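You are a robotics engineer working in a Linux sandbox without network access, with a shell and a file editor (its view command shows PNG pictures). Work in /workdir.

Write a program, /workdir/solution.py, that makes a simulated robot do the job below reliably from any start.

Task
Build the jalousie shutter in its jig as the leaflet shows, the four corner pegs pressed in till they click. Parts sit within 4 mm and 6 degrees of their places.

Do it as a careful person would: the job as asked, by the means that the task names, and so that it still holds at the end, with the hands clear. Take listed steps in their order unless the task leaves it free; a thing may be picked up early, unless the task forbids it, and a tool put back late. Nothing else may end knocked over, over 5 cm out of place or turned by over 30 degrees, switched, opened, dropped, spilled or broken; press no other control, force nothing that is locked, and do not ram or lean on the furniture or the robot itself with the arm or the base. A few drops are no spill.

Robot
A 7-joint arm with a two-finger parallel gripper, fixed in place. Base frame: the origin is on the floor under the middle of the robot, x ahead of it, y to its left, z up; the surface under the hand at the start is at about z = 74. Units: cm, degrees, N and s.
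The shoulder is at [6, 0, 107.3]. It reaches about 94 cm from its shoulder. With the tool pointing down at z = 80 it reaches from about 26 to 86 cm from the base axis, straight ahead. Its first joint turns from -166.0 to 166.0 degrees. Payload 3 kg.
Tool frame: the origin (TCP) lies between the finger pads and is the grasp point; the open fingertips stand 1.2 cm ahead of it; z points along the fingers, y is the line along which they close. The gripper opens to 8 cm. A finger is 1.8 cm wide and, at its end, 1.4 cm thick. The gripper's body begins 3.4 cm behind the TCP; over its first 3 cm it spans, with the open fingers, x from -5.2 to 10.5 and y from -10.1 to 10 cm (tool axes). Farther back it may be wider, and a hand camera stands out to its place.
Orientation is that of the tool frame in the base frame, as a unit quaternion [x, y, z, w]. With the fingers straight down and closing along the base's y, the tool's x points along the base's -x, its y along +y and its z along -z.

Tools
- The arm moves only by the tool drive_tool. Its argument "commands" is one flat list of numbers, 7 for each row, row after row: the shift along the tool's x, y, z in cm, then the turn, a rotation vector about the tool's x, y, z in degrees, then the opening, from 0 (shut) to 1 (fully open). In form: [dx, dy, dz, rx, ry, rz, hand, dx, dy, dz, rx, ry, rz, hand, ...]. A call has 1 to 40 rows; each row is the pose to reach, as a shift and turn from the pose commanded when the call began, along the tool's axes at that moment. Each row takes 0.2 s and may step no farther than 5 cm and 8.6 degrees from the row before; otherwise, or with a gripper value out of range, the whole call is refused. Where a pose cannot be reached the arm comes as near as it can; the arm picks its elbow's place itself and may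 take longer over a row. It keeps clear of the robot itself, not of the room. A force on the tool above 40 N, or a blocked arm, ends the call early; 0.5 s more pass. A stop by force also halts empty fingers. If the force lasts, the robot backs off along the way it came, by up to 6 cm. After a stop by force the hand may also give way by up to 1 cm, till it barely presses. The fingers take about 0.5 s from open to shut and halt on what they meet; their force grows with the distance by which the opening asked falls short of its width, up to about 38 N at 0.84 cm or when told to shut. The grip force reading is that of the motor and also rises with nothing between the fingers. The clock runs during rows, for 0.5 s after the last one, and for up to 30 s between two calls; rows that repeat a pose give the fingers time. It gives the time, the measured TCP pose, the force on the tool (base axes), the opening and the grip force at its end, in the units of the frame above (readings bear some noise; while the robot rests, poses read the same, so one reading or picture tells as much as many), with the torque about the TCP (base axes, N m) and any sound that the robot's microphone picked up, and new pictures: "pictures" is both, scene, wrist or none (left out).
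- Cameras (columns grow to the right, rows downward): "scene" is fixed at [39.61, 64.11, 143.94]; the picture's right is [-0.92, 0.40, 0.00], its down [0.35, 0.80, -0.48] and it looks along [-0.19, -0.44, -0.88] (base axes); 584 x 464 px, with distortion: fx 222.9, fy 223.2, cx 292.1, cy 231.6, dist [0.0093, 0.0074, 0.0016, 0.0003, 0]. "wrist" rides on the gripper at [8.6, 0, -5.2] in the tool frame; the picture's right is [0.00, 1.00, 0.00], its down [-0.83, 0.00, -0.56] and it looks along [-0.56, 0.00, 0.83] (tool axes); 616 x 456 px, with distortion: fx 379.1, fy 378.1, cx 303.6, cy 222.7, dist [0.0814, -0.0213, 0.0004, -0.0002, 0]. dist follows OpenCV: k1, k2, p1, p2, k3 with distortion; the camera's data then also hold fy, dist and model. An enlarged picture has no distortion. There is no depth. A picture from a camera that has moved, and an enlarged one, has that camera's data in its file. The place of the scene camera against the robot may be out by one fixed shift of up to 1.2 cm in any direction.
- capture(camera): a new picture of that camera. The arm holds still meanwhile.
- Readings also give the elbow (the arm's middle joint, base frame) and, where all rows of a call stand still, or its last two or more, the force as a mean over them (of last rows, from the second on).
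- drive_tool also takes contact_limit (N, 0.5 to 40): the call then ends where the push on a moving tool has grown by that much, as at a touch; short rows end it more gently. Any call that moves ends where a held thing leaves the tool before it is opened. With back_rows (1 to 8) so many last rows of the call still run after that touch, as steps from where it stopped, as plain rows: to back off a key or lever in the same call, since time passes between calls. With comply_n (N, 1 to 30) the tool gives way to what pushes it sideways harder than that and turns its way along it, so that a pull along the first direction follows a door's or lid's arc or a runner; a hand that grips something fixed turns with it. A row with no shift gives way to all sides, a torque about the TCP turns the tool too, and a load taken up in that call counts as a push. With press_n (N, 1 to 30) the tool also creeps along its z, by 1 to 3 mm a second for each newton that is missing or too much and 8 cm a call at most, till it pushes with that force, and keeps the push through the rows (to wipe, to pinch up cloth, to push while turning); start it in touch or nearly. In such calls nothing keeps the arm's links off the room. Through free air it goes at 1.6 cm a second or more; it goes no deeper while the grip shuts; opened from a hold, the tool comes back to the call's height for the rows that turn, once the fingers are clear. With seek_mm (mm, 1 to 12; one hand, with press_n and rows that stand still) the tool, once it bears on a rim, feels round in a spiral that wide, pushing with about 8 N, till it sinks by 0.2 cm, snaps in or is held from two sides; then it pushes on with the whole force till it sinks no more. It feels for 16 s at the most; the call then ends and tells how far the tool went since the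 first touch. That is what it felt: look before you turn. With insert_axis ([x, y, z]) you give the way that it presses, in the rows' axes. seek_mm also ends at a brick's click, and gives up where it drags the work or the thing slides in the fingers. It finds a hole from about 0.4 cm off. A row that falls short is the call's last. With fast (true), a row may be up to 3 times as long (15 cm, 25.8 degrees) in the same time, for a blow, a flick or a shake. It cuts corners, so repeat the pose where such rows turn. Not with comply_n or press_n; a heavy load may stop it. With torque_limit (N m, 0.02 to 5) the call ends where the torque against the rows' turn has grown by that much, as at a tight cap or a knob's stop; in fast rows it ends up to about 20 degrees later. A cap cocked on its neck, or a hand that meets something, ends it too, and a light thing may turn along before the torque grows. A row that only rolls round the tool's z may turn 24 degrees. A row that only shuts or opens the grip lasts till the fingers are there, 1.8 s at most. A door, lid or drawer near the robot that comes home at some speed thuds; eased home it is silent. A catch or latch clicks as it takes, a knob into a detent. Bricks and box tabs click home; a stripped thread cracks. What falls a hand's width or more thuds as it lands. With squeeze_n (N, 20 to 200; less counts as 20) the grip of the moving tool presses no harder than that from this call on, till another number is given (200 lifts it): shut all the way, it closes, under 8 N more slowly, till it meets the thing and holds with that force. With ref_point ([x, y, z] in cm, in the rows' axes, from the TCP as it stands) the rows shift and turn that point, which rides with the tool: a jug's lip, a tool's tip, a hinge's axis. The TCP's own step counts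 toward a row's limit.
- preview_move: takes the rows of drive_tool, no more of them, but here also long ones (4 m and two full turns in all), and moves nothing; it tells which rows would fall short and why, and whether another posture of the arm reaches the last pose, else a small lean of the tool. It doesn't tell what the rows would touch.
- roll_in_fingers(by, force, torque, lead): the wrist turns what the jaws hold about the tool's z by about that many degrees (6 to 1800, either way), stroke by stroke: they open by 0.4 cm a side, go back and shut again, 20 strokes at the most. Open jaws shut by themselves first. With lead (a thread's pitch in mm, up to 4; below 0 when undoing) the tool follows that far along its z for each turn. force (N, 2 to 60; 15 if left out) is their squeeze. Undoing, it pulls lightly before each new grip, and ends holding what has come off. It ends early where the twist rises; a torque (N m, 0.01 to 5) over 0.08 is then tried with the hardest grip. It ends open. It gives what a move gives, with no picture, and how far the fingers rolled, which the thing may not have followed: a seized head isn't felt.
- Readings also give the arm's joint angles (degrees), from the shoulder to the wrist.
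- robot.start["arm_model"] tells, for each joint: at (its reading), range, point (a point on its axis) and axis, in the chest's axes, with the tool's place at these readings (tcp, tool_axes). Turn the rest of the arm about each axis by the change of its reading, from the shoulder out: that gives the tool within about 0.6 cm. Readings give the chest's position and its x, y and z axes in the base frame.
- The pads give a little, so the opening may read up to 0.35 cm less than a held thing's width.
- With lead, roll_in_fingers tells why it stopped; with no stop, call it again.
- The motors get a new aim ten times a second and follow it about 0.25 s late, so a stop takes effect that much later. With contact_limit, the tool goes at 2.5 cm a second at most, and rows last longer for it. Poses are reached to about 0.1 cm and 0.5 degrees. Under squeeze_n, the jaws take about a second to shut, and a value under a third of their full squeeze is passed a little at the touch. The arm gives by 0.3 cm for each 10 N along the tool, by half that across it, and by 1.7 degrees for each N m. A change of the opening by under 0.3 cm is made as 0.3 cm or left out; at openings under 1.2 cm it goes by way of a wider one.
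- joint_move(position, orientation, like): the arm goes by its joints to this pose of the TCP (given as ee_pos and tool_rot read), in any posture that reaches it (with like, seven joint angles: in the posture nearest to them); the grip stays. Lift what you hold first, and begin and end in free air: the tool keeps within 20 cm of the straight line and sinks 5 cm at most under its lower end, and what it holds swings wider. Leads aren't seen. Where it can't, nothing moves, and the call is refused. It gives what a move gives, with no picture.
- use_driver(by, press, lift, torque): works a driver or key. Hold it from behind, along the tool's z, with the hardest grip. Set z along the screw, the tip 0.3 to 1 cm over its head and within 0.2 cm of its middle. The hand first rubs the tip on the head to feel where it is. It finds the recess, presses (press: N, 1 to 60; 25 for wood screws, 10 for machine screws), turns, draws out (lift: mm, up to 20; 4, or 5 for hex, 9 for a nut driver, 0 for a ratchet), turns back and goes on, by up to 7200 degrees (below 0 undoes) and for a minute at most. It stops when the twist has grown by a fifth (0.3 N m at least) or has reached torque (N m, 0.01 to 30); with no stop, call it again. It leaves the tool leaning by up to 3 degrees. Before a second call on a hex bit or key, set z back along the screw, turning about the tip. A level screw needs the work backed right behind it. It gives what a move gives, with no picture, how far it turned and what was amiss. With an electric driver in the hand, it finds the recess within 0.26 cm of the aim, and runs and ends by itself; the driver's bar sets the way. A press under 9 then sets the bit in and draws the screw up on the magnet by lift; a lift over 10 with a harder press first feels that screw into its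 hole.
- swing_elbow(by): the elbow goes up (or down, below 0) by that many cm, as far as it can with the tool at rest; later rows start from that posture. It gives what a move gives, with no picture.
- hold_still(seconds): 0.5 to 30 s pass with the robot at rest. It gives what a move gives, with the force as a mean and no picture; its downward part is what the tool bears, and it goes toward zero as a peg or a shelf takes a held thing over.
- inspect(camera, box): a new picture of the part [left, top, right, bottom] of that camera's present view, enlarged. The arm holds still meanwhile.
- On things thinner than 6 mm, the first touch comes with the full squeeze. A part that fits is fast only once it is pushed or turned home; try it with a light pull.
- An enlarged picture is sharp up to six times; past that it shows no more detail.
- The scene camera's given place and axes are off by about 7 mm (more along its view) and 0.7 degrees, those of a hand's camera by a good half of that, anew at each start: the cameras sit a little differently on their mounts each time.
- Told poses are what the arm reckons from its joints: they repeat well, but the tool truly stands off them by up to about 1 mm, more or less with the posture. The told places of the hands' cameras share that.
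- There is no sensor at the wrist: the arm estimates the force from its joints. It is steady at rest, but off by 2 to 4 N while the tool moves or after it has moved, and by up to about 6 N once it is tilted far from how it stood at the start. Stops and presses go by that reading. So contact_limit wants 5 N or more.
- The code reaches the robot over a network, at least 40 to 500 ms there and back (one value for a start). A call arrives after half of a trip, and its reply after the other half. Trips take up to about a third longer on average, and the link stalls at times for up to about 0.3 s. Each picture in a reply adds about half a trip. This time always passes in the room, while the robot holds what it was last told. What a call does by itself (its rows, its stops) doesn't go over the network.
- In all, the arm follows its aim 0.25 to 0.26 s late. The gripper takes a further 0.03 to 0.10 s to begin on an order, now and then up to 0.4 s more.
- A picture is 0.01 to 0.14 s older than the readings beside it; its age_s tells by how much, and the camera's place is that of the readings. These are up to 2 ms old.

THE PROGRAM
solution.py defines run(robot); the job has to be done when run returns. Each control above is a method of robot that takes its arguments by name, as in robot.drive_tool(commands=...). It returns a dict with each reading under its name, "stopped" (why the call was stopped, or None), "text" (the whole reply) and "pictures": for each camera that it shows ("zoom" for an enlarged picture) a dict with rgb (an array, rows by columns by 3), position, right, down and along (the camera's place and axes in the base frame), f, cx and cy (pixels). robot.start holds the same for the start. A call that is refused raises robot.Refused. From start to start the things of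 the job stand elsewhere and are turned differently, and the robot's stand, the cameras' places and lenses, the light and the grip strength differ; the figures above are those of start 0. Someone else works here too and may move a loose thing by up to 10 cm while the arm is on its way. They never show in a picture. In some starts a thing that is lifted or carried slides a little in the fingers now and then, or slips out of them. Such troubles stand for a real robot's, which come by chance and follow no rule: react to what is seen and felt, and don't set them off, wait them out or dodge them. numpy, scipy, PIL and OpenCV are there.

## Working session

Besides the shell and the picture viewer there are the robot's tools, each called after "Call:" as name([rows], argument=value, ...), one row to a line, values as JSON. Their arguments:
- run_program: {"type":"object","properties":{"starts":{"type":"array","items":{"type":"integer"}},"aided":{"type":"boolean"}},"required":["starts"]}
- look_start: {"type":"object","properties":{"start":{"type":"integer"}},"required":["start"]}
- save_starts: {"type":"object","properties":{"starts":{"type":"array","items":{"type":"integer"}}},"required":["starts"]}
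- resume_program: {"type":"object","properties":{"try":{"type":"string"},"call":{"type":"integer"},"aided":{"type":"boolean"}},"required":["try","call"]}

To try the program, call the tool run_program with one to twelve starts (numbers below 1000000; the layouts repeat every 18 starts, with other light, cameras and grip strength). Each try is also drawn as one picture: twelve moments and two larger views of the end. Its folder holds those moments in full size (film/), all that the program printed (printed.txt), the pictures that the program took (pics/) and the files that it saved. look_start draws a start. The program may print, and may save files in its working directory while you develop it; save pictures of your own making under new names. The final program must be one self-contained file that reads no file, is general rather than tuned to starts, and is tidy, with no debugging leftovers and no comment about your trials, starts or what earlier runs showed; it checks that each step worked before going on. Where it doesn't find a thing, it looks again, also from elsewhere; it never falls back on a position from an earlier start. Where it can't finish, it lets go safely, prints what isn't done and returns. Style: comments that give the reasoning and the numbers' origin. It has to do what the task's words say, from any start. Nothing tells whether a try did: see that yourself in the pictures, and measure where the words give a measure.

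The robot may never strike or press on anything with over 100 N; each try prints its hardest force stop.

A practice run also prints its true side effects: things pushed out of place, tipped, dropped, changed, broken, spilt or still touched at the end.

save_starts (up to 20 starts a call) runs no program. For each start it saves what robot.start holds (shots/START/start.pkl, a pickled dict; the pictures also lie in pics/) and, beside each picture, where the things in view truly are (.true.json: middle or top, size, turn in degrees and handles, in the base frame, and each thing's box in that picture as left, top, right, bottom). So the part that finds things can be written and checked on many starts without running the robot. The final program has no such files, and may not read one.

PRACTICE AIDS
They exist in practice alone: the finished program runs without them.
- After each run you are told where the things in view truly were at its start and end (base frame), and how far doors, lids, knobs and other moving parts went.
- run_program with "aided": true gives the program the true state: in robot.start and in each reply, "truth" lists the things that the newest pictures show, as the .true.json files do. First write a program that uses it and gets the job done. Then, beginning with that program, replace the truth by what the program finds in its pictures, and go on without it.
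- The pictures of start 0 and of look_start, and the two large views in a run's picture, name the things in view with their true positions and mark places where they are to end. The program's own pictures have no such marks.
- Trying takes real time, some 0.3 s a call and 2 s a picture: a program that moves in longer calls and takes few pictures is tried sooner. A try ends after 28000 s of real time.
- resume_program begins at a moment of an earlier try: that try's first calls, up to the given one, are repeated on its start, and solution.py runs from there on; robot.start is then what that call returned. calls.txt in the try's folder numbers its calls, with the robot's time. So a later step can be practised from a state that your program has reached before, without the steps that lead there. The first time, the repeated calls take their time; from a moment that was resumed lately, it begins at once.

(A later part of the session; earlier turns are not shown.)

```bash
cd /workdir && head -50 runs/029_start7/log.txt; ls runs/029_start7 runs/029_start7/pics | head -80; cat dev/d1.py; cat dev/hooks.py
```

```text
=== step 4 slat 187.6 state 0
plan slat 1.6 grasp [-2.    0.    1.25] lean (array([ 0., -0.,  0.]), np.float64(-0.0)) [np.float64(0.6), 0.2]
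  t=193.4 [63.24 43.71 82.12] miss [ 0.1  -0.02 -0.04  0.16  0.28  0.02] F [0.8, -1.3, -0.6] op 1.05 0.0 j [ 53  50 -20  83  21  50  -6] {'pictures': 'wrist'}  
track rack [-0.07 -0.   -0.02  0.   -0.   -0.12] 1.0
track slat [-0.02  0.01  0.07  0.    0.    0.11] 1.0
  [ o001_close ]
  t=195.2 [63.15 43.61 81.66] miss [ 0.04  0.03  0.05 -0.   -0.   -0.07] F [2.2, -0.5, 0.1] op 1.05 0.0 j [ 53  51 -20  83  21  50  -6] {}  
  t=197.8 [63.12 43.59 78.2 ] miss [ 0.01  0.03 -0.   -0.   -0.   -0.07] F [-0.7, -0.7, 0.6] op 1.05 0.0 j [ 52  54 -19  82  21  47  -6] {'contact_limit': 6.0}  
  t=198.9 [63.12 43.59 78.2 ] miss [ 0.    0.02 -0.   -0.   -0.   -0.05] F [-0.2, -0.7, 0.8] op 0.55 28.8 j [ 52  54 -19  82  21  47  -6] {}  
  t=201.3 [63.11 43.62 85.5 ] miss [ 0.01 -0.02  0.09 -0.   -0.   -0.04] F [-0.9, -0.3, -0.2] op 0.55 28.6 j [ 55  47 -22  84  20  53  -5] {'pictures': 'wrist'}  
tight [ 0.    0.01  0.06 -0.11  0.19  0.09] 0.98
  [ o002_held ]
  t=203.8 [41.63 51.75 85.1 ] miss [ 0.02  0.04 -0.07 -0.33  0.24  0.21] F [3.1, 0.7, -1.4] op 0.55 28.5 j [ 53  29   0 115  55  32 -19] {}  
  t=205.1 [41.64 51.74 85.1 ] miss [ 0.02  0.04 -0.04 -0.23  0.17  0.14] F [3.1, 1.0, -1.4] op 7.03 0.0 j [ 53  29   0 115  55  32 -19] {}  
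  t=206.5 [42.27 50.35 87.63] miss [-0.01  0.08 -0.08 -0.16  0.12  0.1 ] F [2.5, 1.2, -0.8] op 7.03 0.0 j [ 52  25  -1 117  53  35 -18] {}  
MISHAP t 206.5 pic 2 at [   4.33   -2.61   12.48 -110.12]
  t=209.0 [ 42.83  52.77 104.28] miss [ 0.08  0.05  0.01  0.11 -0.12  0.03] F [0.1, -0.4, 0.7] op 8.0 0.1 j [ 60  37 -11  67  12 101  10] {'pictures': 'wrist'}  
track block [ 0.03 -0.03 -0.   -0.   -0.    0.06] 0.95
  [ o003_survey ]
  t=212.5 [37.58 55.27 98.64] miss [ 0.03 -0.02  0.04 -0.01 -0.02  0.14] F [0.8, -0.3, 0.1] op 8.0 0.1 j [ 73  22 -17 102  18  60  68] {'pictures': 'wrist'}  
  t=217.8 [44.25 47.07 98.66] miss [-0.12  0.05  0.04 -0.39 -0.09 -0.13] F [0.5, -2.6, 0.5] op 8.0 0.0 j [ 62  19 -10 106  -5  63 -44] {'pictures': 'wrist'}  
hunt slat 0.9 [  0.69   0.95   2.26 -38.74 106.15 -80.73]
  [ o004_hunt ]
  [ o005_hunt ]
  [ o006_hunt ]
=== step 4 slat 217.8 state 1
plan slat 2.2 grasp [2.   1.02 0.  ] lean (array([-90.,   0.,   0.]), np.float64(180.0)) [np.float64(3.8), 0.5]
  t=227.4 [40.22 54.35 82.89] miss [ 0.05 -0.08  0.01  0.18 -0.19 -0.51] F [0.0, -1.2, -1.0] op 4.8 0.0 j [ 76  34 -17 117  16  16  42] {'pictures': 'wrist'}  
track slat [-0.04  0.01 -0.04  0.   -0.07  0.  ] 1.0
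  [ o007_close ]
  t=229.1 [40.28 54.29 82.29] miss [ 0.06  0.04 -0.   -0.05  0.23 -0.15] F [1.7, -0.6, 0.0] op 4.8 0.0 j [ 76  35 -17 117  15  15  42] {}  
  t=232.2 [40.17 55.07 78.  ] miss [ 0.06 -0.04 -0.   -0.09  0.06  0.42] F [1.0, 0.3, -0.1] op 4.8 0.1 j [ 74  41 -14 114  16  12  42] {'contact_limit': 6.0}  
  t=233.9 [40.16 55.06 77.99] miss [ 0.03 -0.02 -0.01 -0.06  0.17  0.31] F [0.7, 0.4, -0.2] op 3.71 28.8 j [ 74  41 -14 114  16  12  42] {}  
  t=236.2 [40.32 53.88 85.04] miss [ 0.01  0.03  0.   -0.05 -0.01  0.2 ] F [1.4, -0.6, -0.5] op 3.69 29.3 j [ 77  31 -18 118  14  17  43] {'pictures': 'wrist'}  
tight [ 0.01  0.1   0.02 -0.03 -0.33  0.15] 1.0
  [ o008_held ]
  t=239.5 [34.12 59.45 83.44] miss [ 0.07  0.03 -0.04 -0.09  0.04 -0.38] F [1.7, -1.6, -0.7] op 3.69 28.9 j [ 71  37  -7 102   6  41  16] {'pictures': 'wrist'}  
tight [ 0.    0.1   0.01 -0.03 -0.37  0.12] 1.0
  [ o009_held ]
register [-0.01  0.09  0.03  0.1   0.04  0.01]
  [ o010_hover ]
  t=241.9 [34.06 59.38 80.97] miss [ 0.06  0.04  0.   -0.03  0.23  0.  ] F [-1.4, 0.3, -1.7] op 3.69 29.4 j [ 72  40  -8 102   8  38  14] {'pictures': 'wrist'}  
tight [ 0.    0.1   0.02 -0.03 -0.32  0.11] 1.0
  [ o011_held ]
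register [-0.03  0.01 -0.04  0.01 -0.01  0.02]
  [ o012_hover ]
line up [ 0.01 -0.   -0.01 -0.06  0.12 -0.08]
  t=243.5 [34.06 59.43 80.21] miss [ 0.08  0.04  0.18 -0.03  0.23  0.02] F [0.9, -1.4, -0.1] op 3.69 29.1 j [ 72  40  -8 102   8  38  14] {'contact_limit': 6.0} stopped in row 4: the force on the tool changed by as much as was asked; the commanded pose now lies on the row's line, as far along as the tool got ["stopped in row 4: the force on the tool changed by as much as was asked; the commanded pose now lies on the row's line, as far along as the tool got"]
tight [ 0.01  0.1   0.01 -0.03 -0.31  0.18] 1.0
  [ o013_held ]
runs/029_start7:
calls.txt
film
film.png
log.txt
o001_close.jpg
o001_close.pkl
o002_held.jpg
o002_held.pkl
o003_survey.jpg
o003_survey.pkl
o004_hunt.jpg
o004_hunt.pkl
o005_hunt.jpg
o005_hunt.pkl
o006_hunt.jpg
o006_hunt.pkl
o007_close.jpg
o007_close.pkl
o008_held.jpg
o008_held.pkl
o009_held.jpg
o009_held.pkl
o010_hover.jpg
o010_hover.pkl
o011_held.jpg
o011_held.pkl
o012_hover.jpg
o012_hover.pkl
o013_held.jpg
o013_held.pkl
o014_hover.jpg
o014_hover.pkl
o015_tip.jpg
o015_tip.pkl
o016_tip.jpg
o016_tip.pkl
o017_slat.jpg
o017_slat.pkl
o018_survey.jpg
o018_survey.pkl
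o019_hunt.jpg
o019_hunt.pkl
o020_hunt.jpg
o020_hunt.pkl
o021_hunt.jpg
o021_hunt.pkl
o022_close.jpg
o022_close.pkl
o023_held.jpg
o023_held.pkl
o024_held.jpg
o024_held.pkl
o025_hover.jpg
o025_hover.pkl
o026_held.jpg
o026_held.pkl
o027_hover.jpg
o027_hover.pkl
o028_held.jpg
o028_held.pkl
o029_hover.jpg
o029_hover.pkl
o030_tip.jpg
o030_tip.pkl
o031_tip.jpg
o031_tip.pkl
o032_slat.jpg
o032_slat.pkl
o033_survey.jpg
o033_survey.pkl
o034_hunt.jpg
o034_hunt.pkl
o035_hunt.jpg
o035_hunt.pkl
o036_hunt.jpg
o036_hunt.pkl
o037_close.jpg
o037_close.pkl
o038_held.jpg
BEFORE={4:[drop(SLAT, shift(3,0,9)@turn(z=70)@turn(x=30))], 5:[drop(SLAT, shift(25,-15,7)@turn(z=20)@turn(x=20))]}
STOP=6

# ---- dev hooks ----
import pickle, time, base64
np.set_printoptions(precision=2, suppress=True, linewidth=200)
_LOG = open('log.txt', 'w')
_N = [0, 0]
def dbg(*a, loud=False):
    print(*a, file=_LOG, flush=True)
    if loud: print(*a)
def log_call(arm, goal, options):
    r = arm.reply; _N[0] += 1
    snd = [l for l in r['text'].split('\n') if not l.startswith(('mean force','time_s','ee_pos','tool_rot','force','torque','opening','grip_force','joint','elbow','chest','picture'))]
    dbg(f"  t={r['time_s']:.1f}", np.array(r['ee_pos']), 'miss', offset(arm.pose, goal), 'F', r['force'], 'op', r['opening'], r['grip_force'],
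        'j', np.round(r['joint angles']).astype(int), {k: v for k, v in options.items()}, r['stopped'] or '', snd or '')
def overlay(view, items, s=1.5, others=()):
    im = cv2.resize(view.rgb, None, fx=s, fy=s, interpolation=cv2.INTER_CUBIC)
    for k, (shape, pose) in enumerate(items):
        e = view.visible(shape, pose, list(others) + [Thing(*it) for j, it in enumerate(items) if j != k])
        if not len(e): continue
        _, _, m, f, sc = view.match(e, pose, 0.03); good = f & (abs(m) < 0.9 + 0.03 * sc)
        for u, g in zip(view.project(apply(pose, e[:, :3]))[0], good):
            u = (u + 0.5) * s - 0.5; cv2.circle(im, (int(round(u[0])), int(round(u[1]))), 1, (0, 255, 0) if g else (255, 0, 255), -1)
    return im
def show(tag, view, things):
    _N[1] += 1; name = f'o{_N[1]:03d}_{tag}'.replace(' ', '_')
    cv2.imwrite(name + '.jpg', overlay(view, [(t.shape, t.pose) for t in things])[:, :, ::-1], [cv2.IMWRITE_JPEG_QUALITY, 85])
    pickle.dump(dict(rgb=cv2.imencode('.png', view.rgb)[1], told=view.told, pose=view.pose, focal=view.focal, centre=view.centre, dist=view.dist, tool=view.tool, opening=view.opening,
                     things=[(t.shape.name, t.pose) for t in things]), open(name + '.pkl', 'wb'))
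    dbg('  [', name, ']')
def xyy(p): return np.r_[p[:3, 3], bearing(p[:3, 0])]
RESUME=None; STOP=99; BEFORE={}
_NAMES={'RAIL':RAIL,'STRIP':STRIP,'SLAT':SLAT,'PEG':PEG,'JIG':JIG,'S1':SLOTTED[1],'S-1':SLOTTED[-1],'S0':STILE}
class _Stop(Exception): pass
_STEP=[0]
def step_begins(b,kind):
    k=len(b.bench.built); n=b.bench; names={id(v):k for k,v in _NAMES.items()}
    f=lambda ts:[(names.get(id(t.shape),t.shape.name),t.pose) for t in ts]
    pickle.dump(dict(k=k,t=b.arm.reply['time_s'],jig=n.jig.pose,built=f(n.built),loose=f(n.loose),emptied=f(n.emptied),mount=b.arm.mount,shifts=b.arm.camera_shifts,seats=[n.seats[SLAT],n.seats[PEG]],
        area=n.area,aim=b.arm.aim,asked=b.arm.asked,shoulder=b.arm.shoulder),open(f'state{_STEP[0]:02d}.pkl','wb'))
    dbg('=== step',k,kind.name,b.arm.reply['time_s'],'state',_STEP[0]); _STEP[0]+=1
    if k>=STOP: raise _Stop()
    if BEFORE.get(k): BEFORE[k].pop(0)(b)
def load_state(b):
    d=pickle.loads(base64.b64decode(RESUME)); b.bench.table=d['jig'][2,3]-PLATE
    n=b.bench; n.jig=Thing(JIG,d['jig']); n.seats={SLAT:d['seats'][0],PEG:d['seats'][1]}
    f=lambda ts:[Thing(_NAMES[k] if k in _NAMES else holder_shape(SLAT if k=='rack' else PEG,n.seats[SLAT if k=='rack' else PEG]),p) for k,p in ts]
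    n.built,n.loose,n.emptied=f(d['built']),f(d['loose']),f(d.get('emptied',[])); a=b.arm; a.mount,a.camera_shifts,a.aim,a.asked,a.shoulder=d['mount'],d['shifts'],d['aim'],d['asked'],d['shoulder']
    n.area=d['area']
def drop(kind, place, roll=0):
    """dev: takes a part of this kind and lets it go at a jig-frame pose"""
    def go(b):
        b.fetch(kind, lambda shape: [place, place @ turn(z=180)])
        b.arm.travel(b.hands.tool_for(place), b.hands.floor())
        b.arm.set_opening(7.0); b.arm.withdraw(3)
        raise Mishap('it was dropped on purpose')
    return go

def zoom(arm, view, points, tag):
    uv=view.project(np.array(points))[0]; c=uv.mean(0); h=min(220,max(abs(uv-c).max()+15,40))
    c=np.clip(c,(h*1.35,h),(616-h*1.35,456-h))
    r=arm.robot.inspect(camera='wrist',box=[int(c[0]-h*1.35),int(c[1]-h),int(c[0]+h*1.35),int(c[1]+h)])
    p=r['pictures']['zoom']; dbg('zoom',{k:(v if k!='rgb' else np.shape(v)) for k,v in p.items()})
    v=View({**p,'position':p['position']-np.median(arm.camera_shifts,axis=0)},arm.mount); v.tool,v.opening=view.tool,view.opening
    show(tag,v,[])
```

```bash
cd /workdir && cat src/f_build.py
```

```text
# ---------------------------------------------------------------------------------------------
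# Building
# ---------------------------------------------------------------------------------------------

# How far over its seat a long part's ends pass the posts' tops, and from how far over it down it is
# hemmed in on the inner side too: a rail by the jig's ridge, a stile by the rails' middles.
ENTRIES = {RAIL: (POST, 0.3), STILE: (POST - FRAME / 2, FRAME / 2), STRIP: (POST - FRAME, 0.0)}
# Where a slat can be let go: how far out of its slot, and at what lean. Where the hand has no room to
# bring it deep, it is stood steeper into the slots' mouths, and slides home from there.
SLAT_RELEASES = ((0.8, 40), (1.4, 40), (2.0, 40), (2.8, 38), (3.1, 36), (3.2, 33), (3.3, 30), (3.35, 28), (3.45, 26))
SPARE_TRIES = 10         # for each kind of part


class Builder:
    def __init__(self, robot):
        self.arm = Arm(robot)
        self.bench = Bench(self.arm)
        self.hands = Hands(self.arm, self.bench)

    def slot(self, k):
        """The seat in the k-th pair of slots, as the two stiles really lie."""
        ends = sorted((apply(inv(self.bench.jig.pose) @ stile.pose, (SLOTS[k], 0, 0))
                       for stile in self.bench.placed('stile')), key=lambda end: end[1])
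        x, y, _ = np.mean(ends, axis=0)
        return shift(x, y, SLOT_LEVEL) @ turn(z=bearing(ends[1] - ends[0]) - 90) @ turn(y=SLOT_LEAN) @ turn(z=90)

    def open_seats(self, kind):
        """The places in the jig that still want a part of this kind, in the order of filling."""
        if kind is RAIL:
            # Against the posts, so that the stiles have all the play between the rails.
            seats = [shift(end * (HOLE_X + 0.04), 0, FRAME / 2) @ turn(z=90) for end in (-1, 1)]
        elif kind is SLAT:
            seats = [self.slot(k) for k in range(len(SLOTS))]
        elif kind is PEG:
            seats = [shift(end * HOLE_X, side * HOLE_Y, FRAME + 1.0 - 1.5) for side in (1, -1) for end in (-1, 1)]
        else:
            seats = [shift(0, side * HOLE_Y, FRAME / 2 if kind is STILE else FRAME + 0.5) for side in (1, -1)]
        filled = [(inv(self.bench.jig.pose) @ thing.pose)[:2, 3] for thing in self.bench.placed(kind.name)]
        return [seat for seat in seats if all(norm(seat[:2, 3] - spot) > 1.3 for spot in filled)]

    def fetch(self, kind, places_for):
        """Takes a part of this kind: one that lies about, or else one from either end of its holder."""
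        bench = self.bench
        if bench.seats.get(kind) and not bench.known(kind.name):
            holder = bench.find(HOLDERS[kind], kind)[0]
            return self.hands.take([Thing(kind, holder.pose @ bench.seats[kind][end]) for end in (0, -1)], places_for, holder)
        parts = bench.find(kind.name, kind)
        for part in parts:
            if part.roll() and kind not in HOLDERS:
                self.hands.stand_up(part)
                raise Mishap(f'the {kind.name} had fallen over and had to be turned')
        return self.hands.take(parts, places_for)

    def inspect(self, shape, place, distance, leans=range(-25, 35, 5)):
        """A view of the part at this place in the jig, with the camera set right by the work that it shows."""
        heading = tilt_and_heading(inv(self.bench.jig.pose) @ self.arm.aim)[1]
        view = self.bench.look_at(place[:3, 3], distance, [heading, heading + 180], leans)
        register(view, self.bench.fixed, [Thing(shape, self.bench.jig.pose @ place)])
        return view

    # -- Rails, stiles and cover strips ----------------------------------------------------

    def lay(self, kind):
        """Lays a long part between the posts."""
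        arm, bench, hands = self.arm, self.bench, self.hands

        def places_for(shape):
            seats = self.open_seats(kind)
            if kind is STILE:
                return [seat for seat in seats if shape is SLOTTED[-np.sign(seat[1, 3])]]
            return [seats[0], seats[0] @ turn(z=180)]

        seat = self.fetch(kind, places_for)
        shape, home = arm.load.shape, bench.jig.pose @ seat
        inward, far = -seat[:3, 3] * (1, 1, 0) / norm(seat[:2, 3]), -np.sign(arm.load.pose[0, 0])
        # It is first held inward and back from its seat, where the picture shows the corner beside it.
        back = -far * seat[:3, 0] * (shape.size[0] / 2 - abs(inv(arm.load.pose)[0, 3]) - 5)
        hands.carry(shift(*(6 * inward + back)) @ seat)
        if not any(self.enter(seat, *ENTRIES[kind], inward, far) for _ in range(3)):
            raise Mishap(f'the {shape.name} does not go into its place')
        hands.release(shape.size[1] + 1.0)
        view = self.inspect(shape, seat, 13 + 0.7 * shape.size[0])
        pose = refine([view], shape, home, [0.3, 0.3, 0.3, 1, 1, 1], bench.fixed)
        dbg('check', shape.name, offset(home, pose), round(quality(view, shape, pose, bench.fixed), 2), loud=norm(offset(home, pose)[:3]) > 0.2 or quality(view, shape, pose, bench.fixed) < 0.8)  #DBG
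        show('check', view, bench.fixed + [Thing(shape, pose)])  #DBG
        if quality(view, shape, pose, bench.fixed) < LIKELY or not seated(shape, pose, home):
            raise Mishap(f'the {shape.name} does not lie in its place')
        bench.built.append(Thing(shape, refine([view], shape, home, [0.1, 0.1, 0.01, 0.01, 0.01, 0.3], bench.fixed)))

    def enter(self, seat, entry, ledge, inward, far):
        """Brings the held long part into its seat, or else out again. Tells which.

        There is too little play to drop it straight in. So its far end dips in first and slides
        to the end wall, the near end follows, and then it slides to the side walls and down.
        """
        arm, hands, shape = self.arm, self.hands, self.arm.load.shape
        pivot = shift(far * shape.size[0] / 2, 0, POST + 0.2 - entry - seat[2, 3])

        def place(lengthwise, outward, height, pitch):
            return shift(*(-outward * inward)) @ seat @ shift(far * lengthwise, 0, height) @ pivot @ turn(y=far * pitch) @ inv(pivot)

        # The arm gives 0.15 for 10 N, so aiming 0.1 to 0.2 past a wall or ledge holds the part against it.
        wall, inside, pressed = 0.2, max(entry - 1.0, ledge - 0.25), ledge - 0.15
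        stages = np.array([(-0.4, -0.4, entry + 0.6, 5), (-0.4, -0.4, inside, 5), (wall, -0.4, inside, 5),
                           (wall, -0.4, max(inside, pressed), 0), (0, -0.4, pressed, 0), (0, wall, pressed, 0),
                           (0, wall, max(ledge - 0.5, 0), 0), (0, 0.02, 0.1, 0), (0, 0.02, -0.05, 0)])
        hands.line_up(place(*stages[0]))
        rows = []
        for start, end in zip(stages, stages[1:]):
            count = int(norm((end - start) / (0.5, 0.5, 0.5, 1.2))) + 1
            rows += [hands.tool_for(place(*(start + (end - start) * min(1, k / count)))) for k in range(1, count + 2)]
        through = arm.drive(rows[:39] + rows[-1:], contact_limit=20, pictures='wrist')
        for wiggle in (0.15, 0.3, None):
            _, seen = hands.measure(0.3)
            dbg('down', through, offset(seat, seen), arm.reply['force'], arm.reply['torque'], loud=not (through and seated(shape, seen, seat)))  #DBG
            if seated(shape, seen, seat):
                return True
            if wiggle:
                level = at_height(hands.tool_for(seat), arm.aim[2, 3])
                circle = [shift(wiggle * np.cos(a), wiggle * np.sin(a)) @ level for a in np.linspace(0, 4 * np.pi, 17)]
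                arm.press(circle + [level] * 3, 8, pictures='wrist')
        arm.move(raised(arm.aim, entry + 2.5), step=1.0, picture=True)
        hands.measure(1.0)
        return False

    # -- Slats -----------------------------------------------------------------------------

    def slide_slat(self, kind):
        arm, bench, hands = self.arm, self.bench, self.hands
        seat = self.open_seats(SLAT)[0]
        if any(slat.roll() for slat in bench.known(SLAT.name)):
            return self.tip_slat(seat)

        def slat_at(out, lean, aside=0.0):
            return seat @ shift(0, -aside, out - 1.9) @ turn(x=lean - SLOT_LEAN) @ shift(z=1.9)

        steepest = slat_at(*SLAT_RELEASES[-1])
        way = inv(steepest) @ self.fetch(SLAT, lambda shape: [steepest, steepest @ turn(z=180)])

        def room(release):
            tools = [hands.tool_for(slat_at(out, release[1]) @ way) for out in np.arange(release[0], 7.5, 0.3)]
            return min(0.25, *(clearance(tool, 2.0, bench.obstacles()) for tool in tools)) - (not arm.reaches(tools[0]))

        hands.carry(slat_at(7.5, max(SLAT_RELEASES, key=room)[1]) @ way)
        for _ in range(3):
            out, lean = max(SLAT_RELEASES, key=room)
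            dbg('slat', out, lean)  #DBG
            hands.line_up(slat_at(5.0, lean, -0.1) @ way)
            # Its lower edge meets the slots' ramps just short of the lips, and follows them in.
            goal = hands.tool_for(slat_at(out, lean) @ way)
            arm.move(hands.tool_for(slat_at(3.9, lean, 0.06) @ way), goal, step=0.5, contact_limit=15, picture=True)
            _, seen = hands.measure(0.3)
            ends = apply(inv(seat) @ seen, [(-7.9, 0, -1.9), (7.9, 0, -1.9)])
            dbg('short', offset(arm.pose, goal), arm.reply['force'], ends.ravel(), loud=ends[:, 2].max() + 1.9 > out + 0.2)  #DBG
            if ends[:, 2].max() + 1.9 < max(out + 0.3, 3.0):
                break
            arm.withdraw(3.0, picture=True)
            hands.measure(1.0)
        else:
            raise Mishap('the slat does not go into its slots')
        hands.release(2.0)
        self.seat_slat(seat)

    def tip_slat(self, seat):
        """Fits a slat that has fallen flat, and so can only be held by its edges.

        It is laid across the stiles with one edge over the slots' mouths. Pressed down, that edge
        swings into them, and the slat slides home.
        """
        arm, bench, hands, jig = self.arm, self.bench, self.hands, self.bench.jig.pose
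        slat = next(slat for slat in bench.known(SLAT.name) if slat.roll())
        # It turns about the brink where the slots' ramps meet the top; 0.9 of it just clears their lips.
        brink = seat @ turn(z=-90) @ turn(y=-SLOT_LEAN) @ shift(1.91, 0, FRAME - SLOT_LEVEL)
        places = [brink @ shift(1.9 - 0.9, 0, 0.3) @ turn(z=yaw) @ turn(x=-slat.roll()) for yaw in (90, -90)]
        place = hands.take([slat], lambda shape: places)
        hands.carry(place)
        hands.line_up(raised(place, 0.8))
        arm.feel(hands.tool_for(raised(place, -0.1)), 6.0)
        dbg('flat', offset(place, hands.measure(0.3)[1]), loud=True)  #DBG
        hands.release(4.6)
        angles = np.linspace(0, 90 - SLOT_LEAN, 6)
        spots = [turn(y=-angle)[:3, :3] @ (-0.6, 0, 0.6) for angle in angles]
        spots += [spots[-1] - turn(y=-angles[-1])[:3, 0] * along for along in (0.2, 0.4, 0.6, 0.6)]
        heading = tilt_and_heading(inv(jig @ brink) @ hands.poke(brink[:3, 3], (0, 180), [0]))[1]
        rows = [hands.told @ fingertips_at(jig @ brink @ shift(*(spot - 0.9 * X)), 180 * round(heading / 180)) for spot in spots]
        if hands.touch(raised(rows[0], 0.3), 1.5) < 0.2:
            show('tip', arm.view(), [])  #DBG
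            arm.drive(rows, contact_limit=12)
            show('tip', arm.view(), [])  #DBG
        arm.withdraw(3.0)
        self.seat_slat(seat)

    def seat_slat(self, seat):
        """Sees that the slat which stands in these slots is at their bottom, and pushes it if not."""
        arm, bench, home = self.arm, self.bench, self.bench.jig.pose @ seat
        for _ in range(3):
            view = bench.look_at(seat[:3, 3], 25, [90, 270])
            register(view, bench.fixed)
            pose = best_nearby(view, SLAT, home, ([0], [0], np.arange(0, 3.7, 0.1), [0], span(12, 1), [0]), 0.04, bench.fixed)
            pose = refine([view], SLAT, pose, [0.2, 0.04, 0.3, 3, 2, 0.5], bench.fixed, CLOSE_FIT)
            tops = apply(inv(home) @ pose, [(-7.9, 0, 1.9), (7.9, 0, 1.9)])
            dbg('slat check', offset(home, pose), round(quality(view, SLAT, pose, bench.fixed), 2), loud=norm(offset(home, pose)[:3]) > 0.25 or quality(view, SLAT, pose, bench.fixed) < 0.65)  #DBG
            show('slat', view, bench.fixed + [Thing(SLAT, pose)])  #DBG
            if quality(view, SLAT, pose, bench.fixed) < 0.45:
                break
            if tops[:, 2].max() < 1.9 + 0.35:
                bench.built.append(Thing(SLAT, home))
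                return
            # Its higher end is pushed along the slot till the fingertips are level with the frame's top.
            along = np.clip(-20 * offset(home, pose)[4] / 7.9, -4, 4)
            goal = self.hands.poke(apply(seat, (along, 0, 1.9)) * (1, 1, 0) + FRAME * Z, (0, 180))
            arm.asked = 0.0
            arm.travel(shift(*((tops[:, 2].max() - 1.0) * home[:3, 2])) @ goal, bench.top + 2.3)
            dbg('push', arm.feel(goal, 10), loud=True)  #DBG
            arm.withdraw(3.0)
        raise Mishap('the slat does not lie in its slots')

    # -- Pegs ------------------------------------------------------------------------------

    def press_peg(self, kind):
        arm, bench, hands = self.arm, self.bench, self.hands
        seat, jig = self.open_seats(PEG)[0], bench.jig.pose
        strip = min(bench.placed(STRIP.name), key=lambda thing: thing.distance([(jig @ seat)[:3, 3]])[0])
        # The peg slides in freely till it is 2.3 out. That far it is brought in the fingers.
        place = self.fetch(PEG, lambda shape: [raised(seat, 2.25) @ turn(z=yaw) for yaw in range(0, 360, 45)])
        hands.carry(place)
        for _ in range(3):
            view = hands.line_up(at_height(place, seat[2, 3] + SHANK + 0.6))
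            strip.pose = refine([view], STRIP, strip.pose, [0.05, 0.05, 0.01, 0.01, 0.01, 0.2],
                                bench.besides(strip) + [Thing(PEG, view.tool @ arm.load.pose)], CLOSE_FIT)
            holes = apply(inv(jig) @ strip.pose, [(-HOLE_X, 0, 0), (HOLE_X, 0, 0)])
            place[:2, 3] = min(holes, key=lambda hole: norm(hole - seat[:3, 3]))[:2]
            goal = hands.tool_for(place)
            arm.move(raised(goal, SHANK - 2.25 + 0.35), exact=True)
            short = arm.feel(goal, 10)
            dbg('peg', round(short, 2), arm.reply['force'], loud=short > 0.5)  #DBG
            if short > 1.6:
                arm.press([arm.aim] * 8, 10, seek_mm=4)
                dbg('seek', offset(arm.pose, goal), arm.reply['text'].split('\n')[-3:], loud=True)  #DBG
            # A peg that has hit the rim may have been pushed up between the pads, so its own place counts.
            _, seen = hands.measure(0.3)
            dbg('peg in', offset(place, seen))  #DBG
            if seen[2, 3] < place[2, 3] + 1.2:
                break
            arm.move(raised(arm.aim, 2.5), step=1.5, picture=True)
            hands.measure(1.0)
        else:
            raise Mishap('the peg does not go into its hole')
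        arm.set_opening(2.6)
        arm.move(raised(arm.aim, 4.5), step=1.5)
        self.seat_peg(at_height(place, seat[2, 3]))

    def seat_peg(self, seat):
        """Presses the peg that stands in this hole with the shut fingertips till it clicks."""
        arm, bench, home = self.arm, self.bench, self.bench.jig.pose @ seat
        heading = tilt_and_heading(inv(bench.jig.pose) @ arm.aim)[1]
        for _ in range(3):
            goal = self.hands.told @ self.hands.poke(apply(seat, 2.9 * Z), (heading, heading + 90, heading - 90))
            out = self.hands.touch(raised(goal, -0.2), SHANK + 0.2) - 0.2
            clicked = 'snap' in arm.reply['text']
            dbg('touch', out, arm.reply['force'])  #DBG
            # Push fits take 6 to 30 N.
            for force in (22, 26, 30):
                if out > -0.1 and not clicked:
                    arm.press([arm.aim] * 10, force)
                    clicked = 'snap' in arm.reply['text']
                    dbg('press', force, offset(goal, arm.pose), arm.reply['force'], clicked, loud=force > 22)  #DBG
            arm.move(raised(arm.pose, 3), step=1.5)
            view = self.inspect(PEG, seat, 18, [10, 0, 20])
            pose = refine([view], PEG, home, [0.05, 0.05, 0.5, 0.1, 0.1, 0.1], bench.fixed)
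            dbg('peg check', offset(home, pose), round(quality(view, PEG, pose, bench.fixed), 2), clicked, loud=not clicked or quality(view, PEG, pose, bench.fixed) < 0.7)  #DBG
            show('peg', view, bench.fixed + [Thing(PEG, pose)])  #DBG
            if clicked or (quality(view, PEG, pose, bench.fixed) > SURE and offset(home, pose)[2] < 0.15):
                bench.built.append(Thing(PEG, home))
                return
        raise Mishap('the peg does not click home')

    # -- The leaflet's steps ---------------------------------------------------------------

    def recover(self, kind):
        """After a mishap: empties the hand, and finds out where the parts of this kind have got to."""
        bench = self.bench
        if self.arm.load:
            self.hands.put_back()
        bench.seek(kind)
        # A part that turns out to be in a seat, or well on its way into one, stays there.
        for part, seat in itertools.product(bench.known(kind.name), self.open_seats(kind)):
            place = inv(bench.jig.pose @ seat) @ part.pose
            foot = apply(place, -part.shape.size[2] / 2 * Z)
            if kind in HOLDERS and norm(foot[:2]) < 0.5 and foot[2] < 1.2 and place[2, 2] > 0.9:
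                bench.lose(part)
                (self.seat_slat if kind is SLAT else self.seat_peg)(seat)
            elif kind not in HOLDERS and not part.roll() and seated(part.shape, place, np.eye(4)):
                bench.loose.remove(part)
                bench.built.append(part)

    def fit_all(self, kind, fit):
        """Fits all parts of this kind, and tells whether it could."""
        mishaps, troubled = 0, False
        while self.open_seats(kind) and mishaps <= SPARE_TRIES:
            try:
                if troubled:
                    self.recover(kind)
                else:
                    step_begins(self, kind)  #DBG
                    fit(kind)
                self.arm.let_go, troubled = None, False
            except Mishap as mishap:
                print(f'Looking again, as {mishap}.')
                dbg('MISHAP', 't', self.arm.reply['time_s'], 'pic', _N[1], 'at', xyy(inv(self.bench.jig.pose) @ self.arm.pose), loud=True)  #DBG
                mishaps, troubled = mishaps + 1, True
        return not self.open_seats(kind)

    def build(self):
        for spare in (2, 1, 0):
            try:
                self.bench.explore() if not RESUME else load_state(self)  #DBG
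                break  #DBG
                self.bench.explore()
                break
            except Mishap:
                if not spare:
                    raise
        for kind, fit in ((RAIL, self.lay), (STILE, self.lay), (SLAT, self.slide_slat), (STRIP, self.lay), (PEG, self.press_peg)):
            if not self.fit_all(kind, fit):
                raise Mishap(f'the tries for the {kind.name}s are used up')

    def leave(self):
        """Sets down what is still held, takes the hand clear, and gives what the last look shows undone."""
        arm, bench = self.arm, self.bench
        undone = [f'{count - len(bench.placed(kind.name))} {kind.name}(s) not fitted'
                  for kind, count in KIT.items() if len(bench.placed(kind.name)) < count]
        try:
            if arm.load:
                self.hands.put_back()
            if bench.built:
                view = bench.look_at((0, 0, 2), 33, [90, 270])
                register(view, bench.fixed)
                show('last', view, bench.fixed)  #DBG
                dbg('last', [round(sharpness(view, part.shape, part.pose, bench.besides(part), 0.2), 2) for part in bench.built], loud=True)  #DBG
                undone += [f'a {part.shape.name} not seen in its place' for part in bench.built
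                           if shown(view, part.shape, part.pose, bench.besides(part)) > 0.8
                           and sharpness(view, part.shape, part.pose, bench.besides(part), 0.2) < 0.4]
        except Mishap as mishap:
            undone.append(str(mishap))
            if arm.load:
                # It is let go where it stands, but not before it rests on something.
                arm.feel(at_height(arm.aim, bench.table), 6.0)
                self.hands.release(arm.reply['opening'] + 1.0)
        return undone


def seated(shape, pose, seat):
    """Whether a long part lies in its seat; on a post or a ridge, an end would be 0.3 or more too high."""
    ends = apply(inv(seat) @ pose, [(-shape.size[0] / 2, 0, 0), (shape.size[0] / 2, 0, 0)])
    return abs(ends[:, 1:]).max() < 0.28 and abs(ends[:, 0].mean()) < 0.35


def run(robot):
    builder = Builder(robot)
    try:
        builder.build()
    except Mishap as mishap:
        print(f'Giving up, as {mishap}.')
    except _Stop: return  #DBG
    undone = builder.leave()
    print('Not done: ' + '; '.join(undone) + '.' if undone else 'The shutter is built and its four pegs are home.')
    dbg('end', builder.arm.reply['time_s'], round(time.process_time()), loud=True)  #DBG
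```

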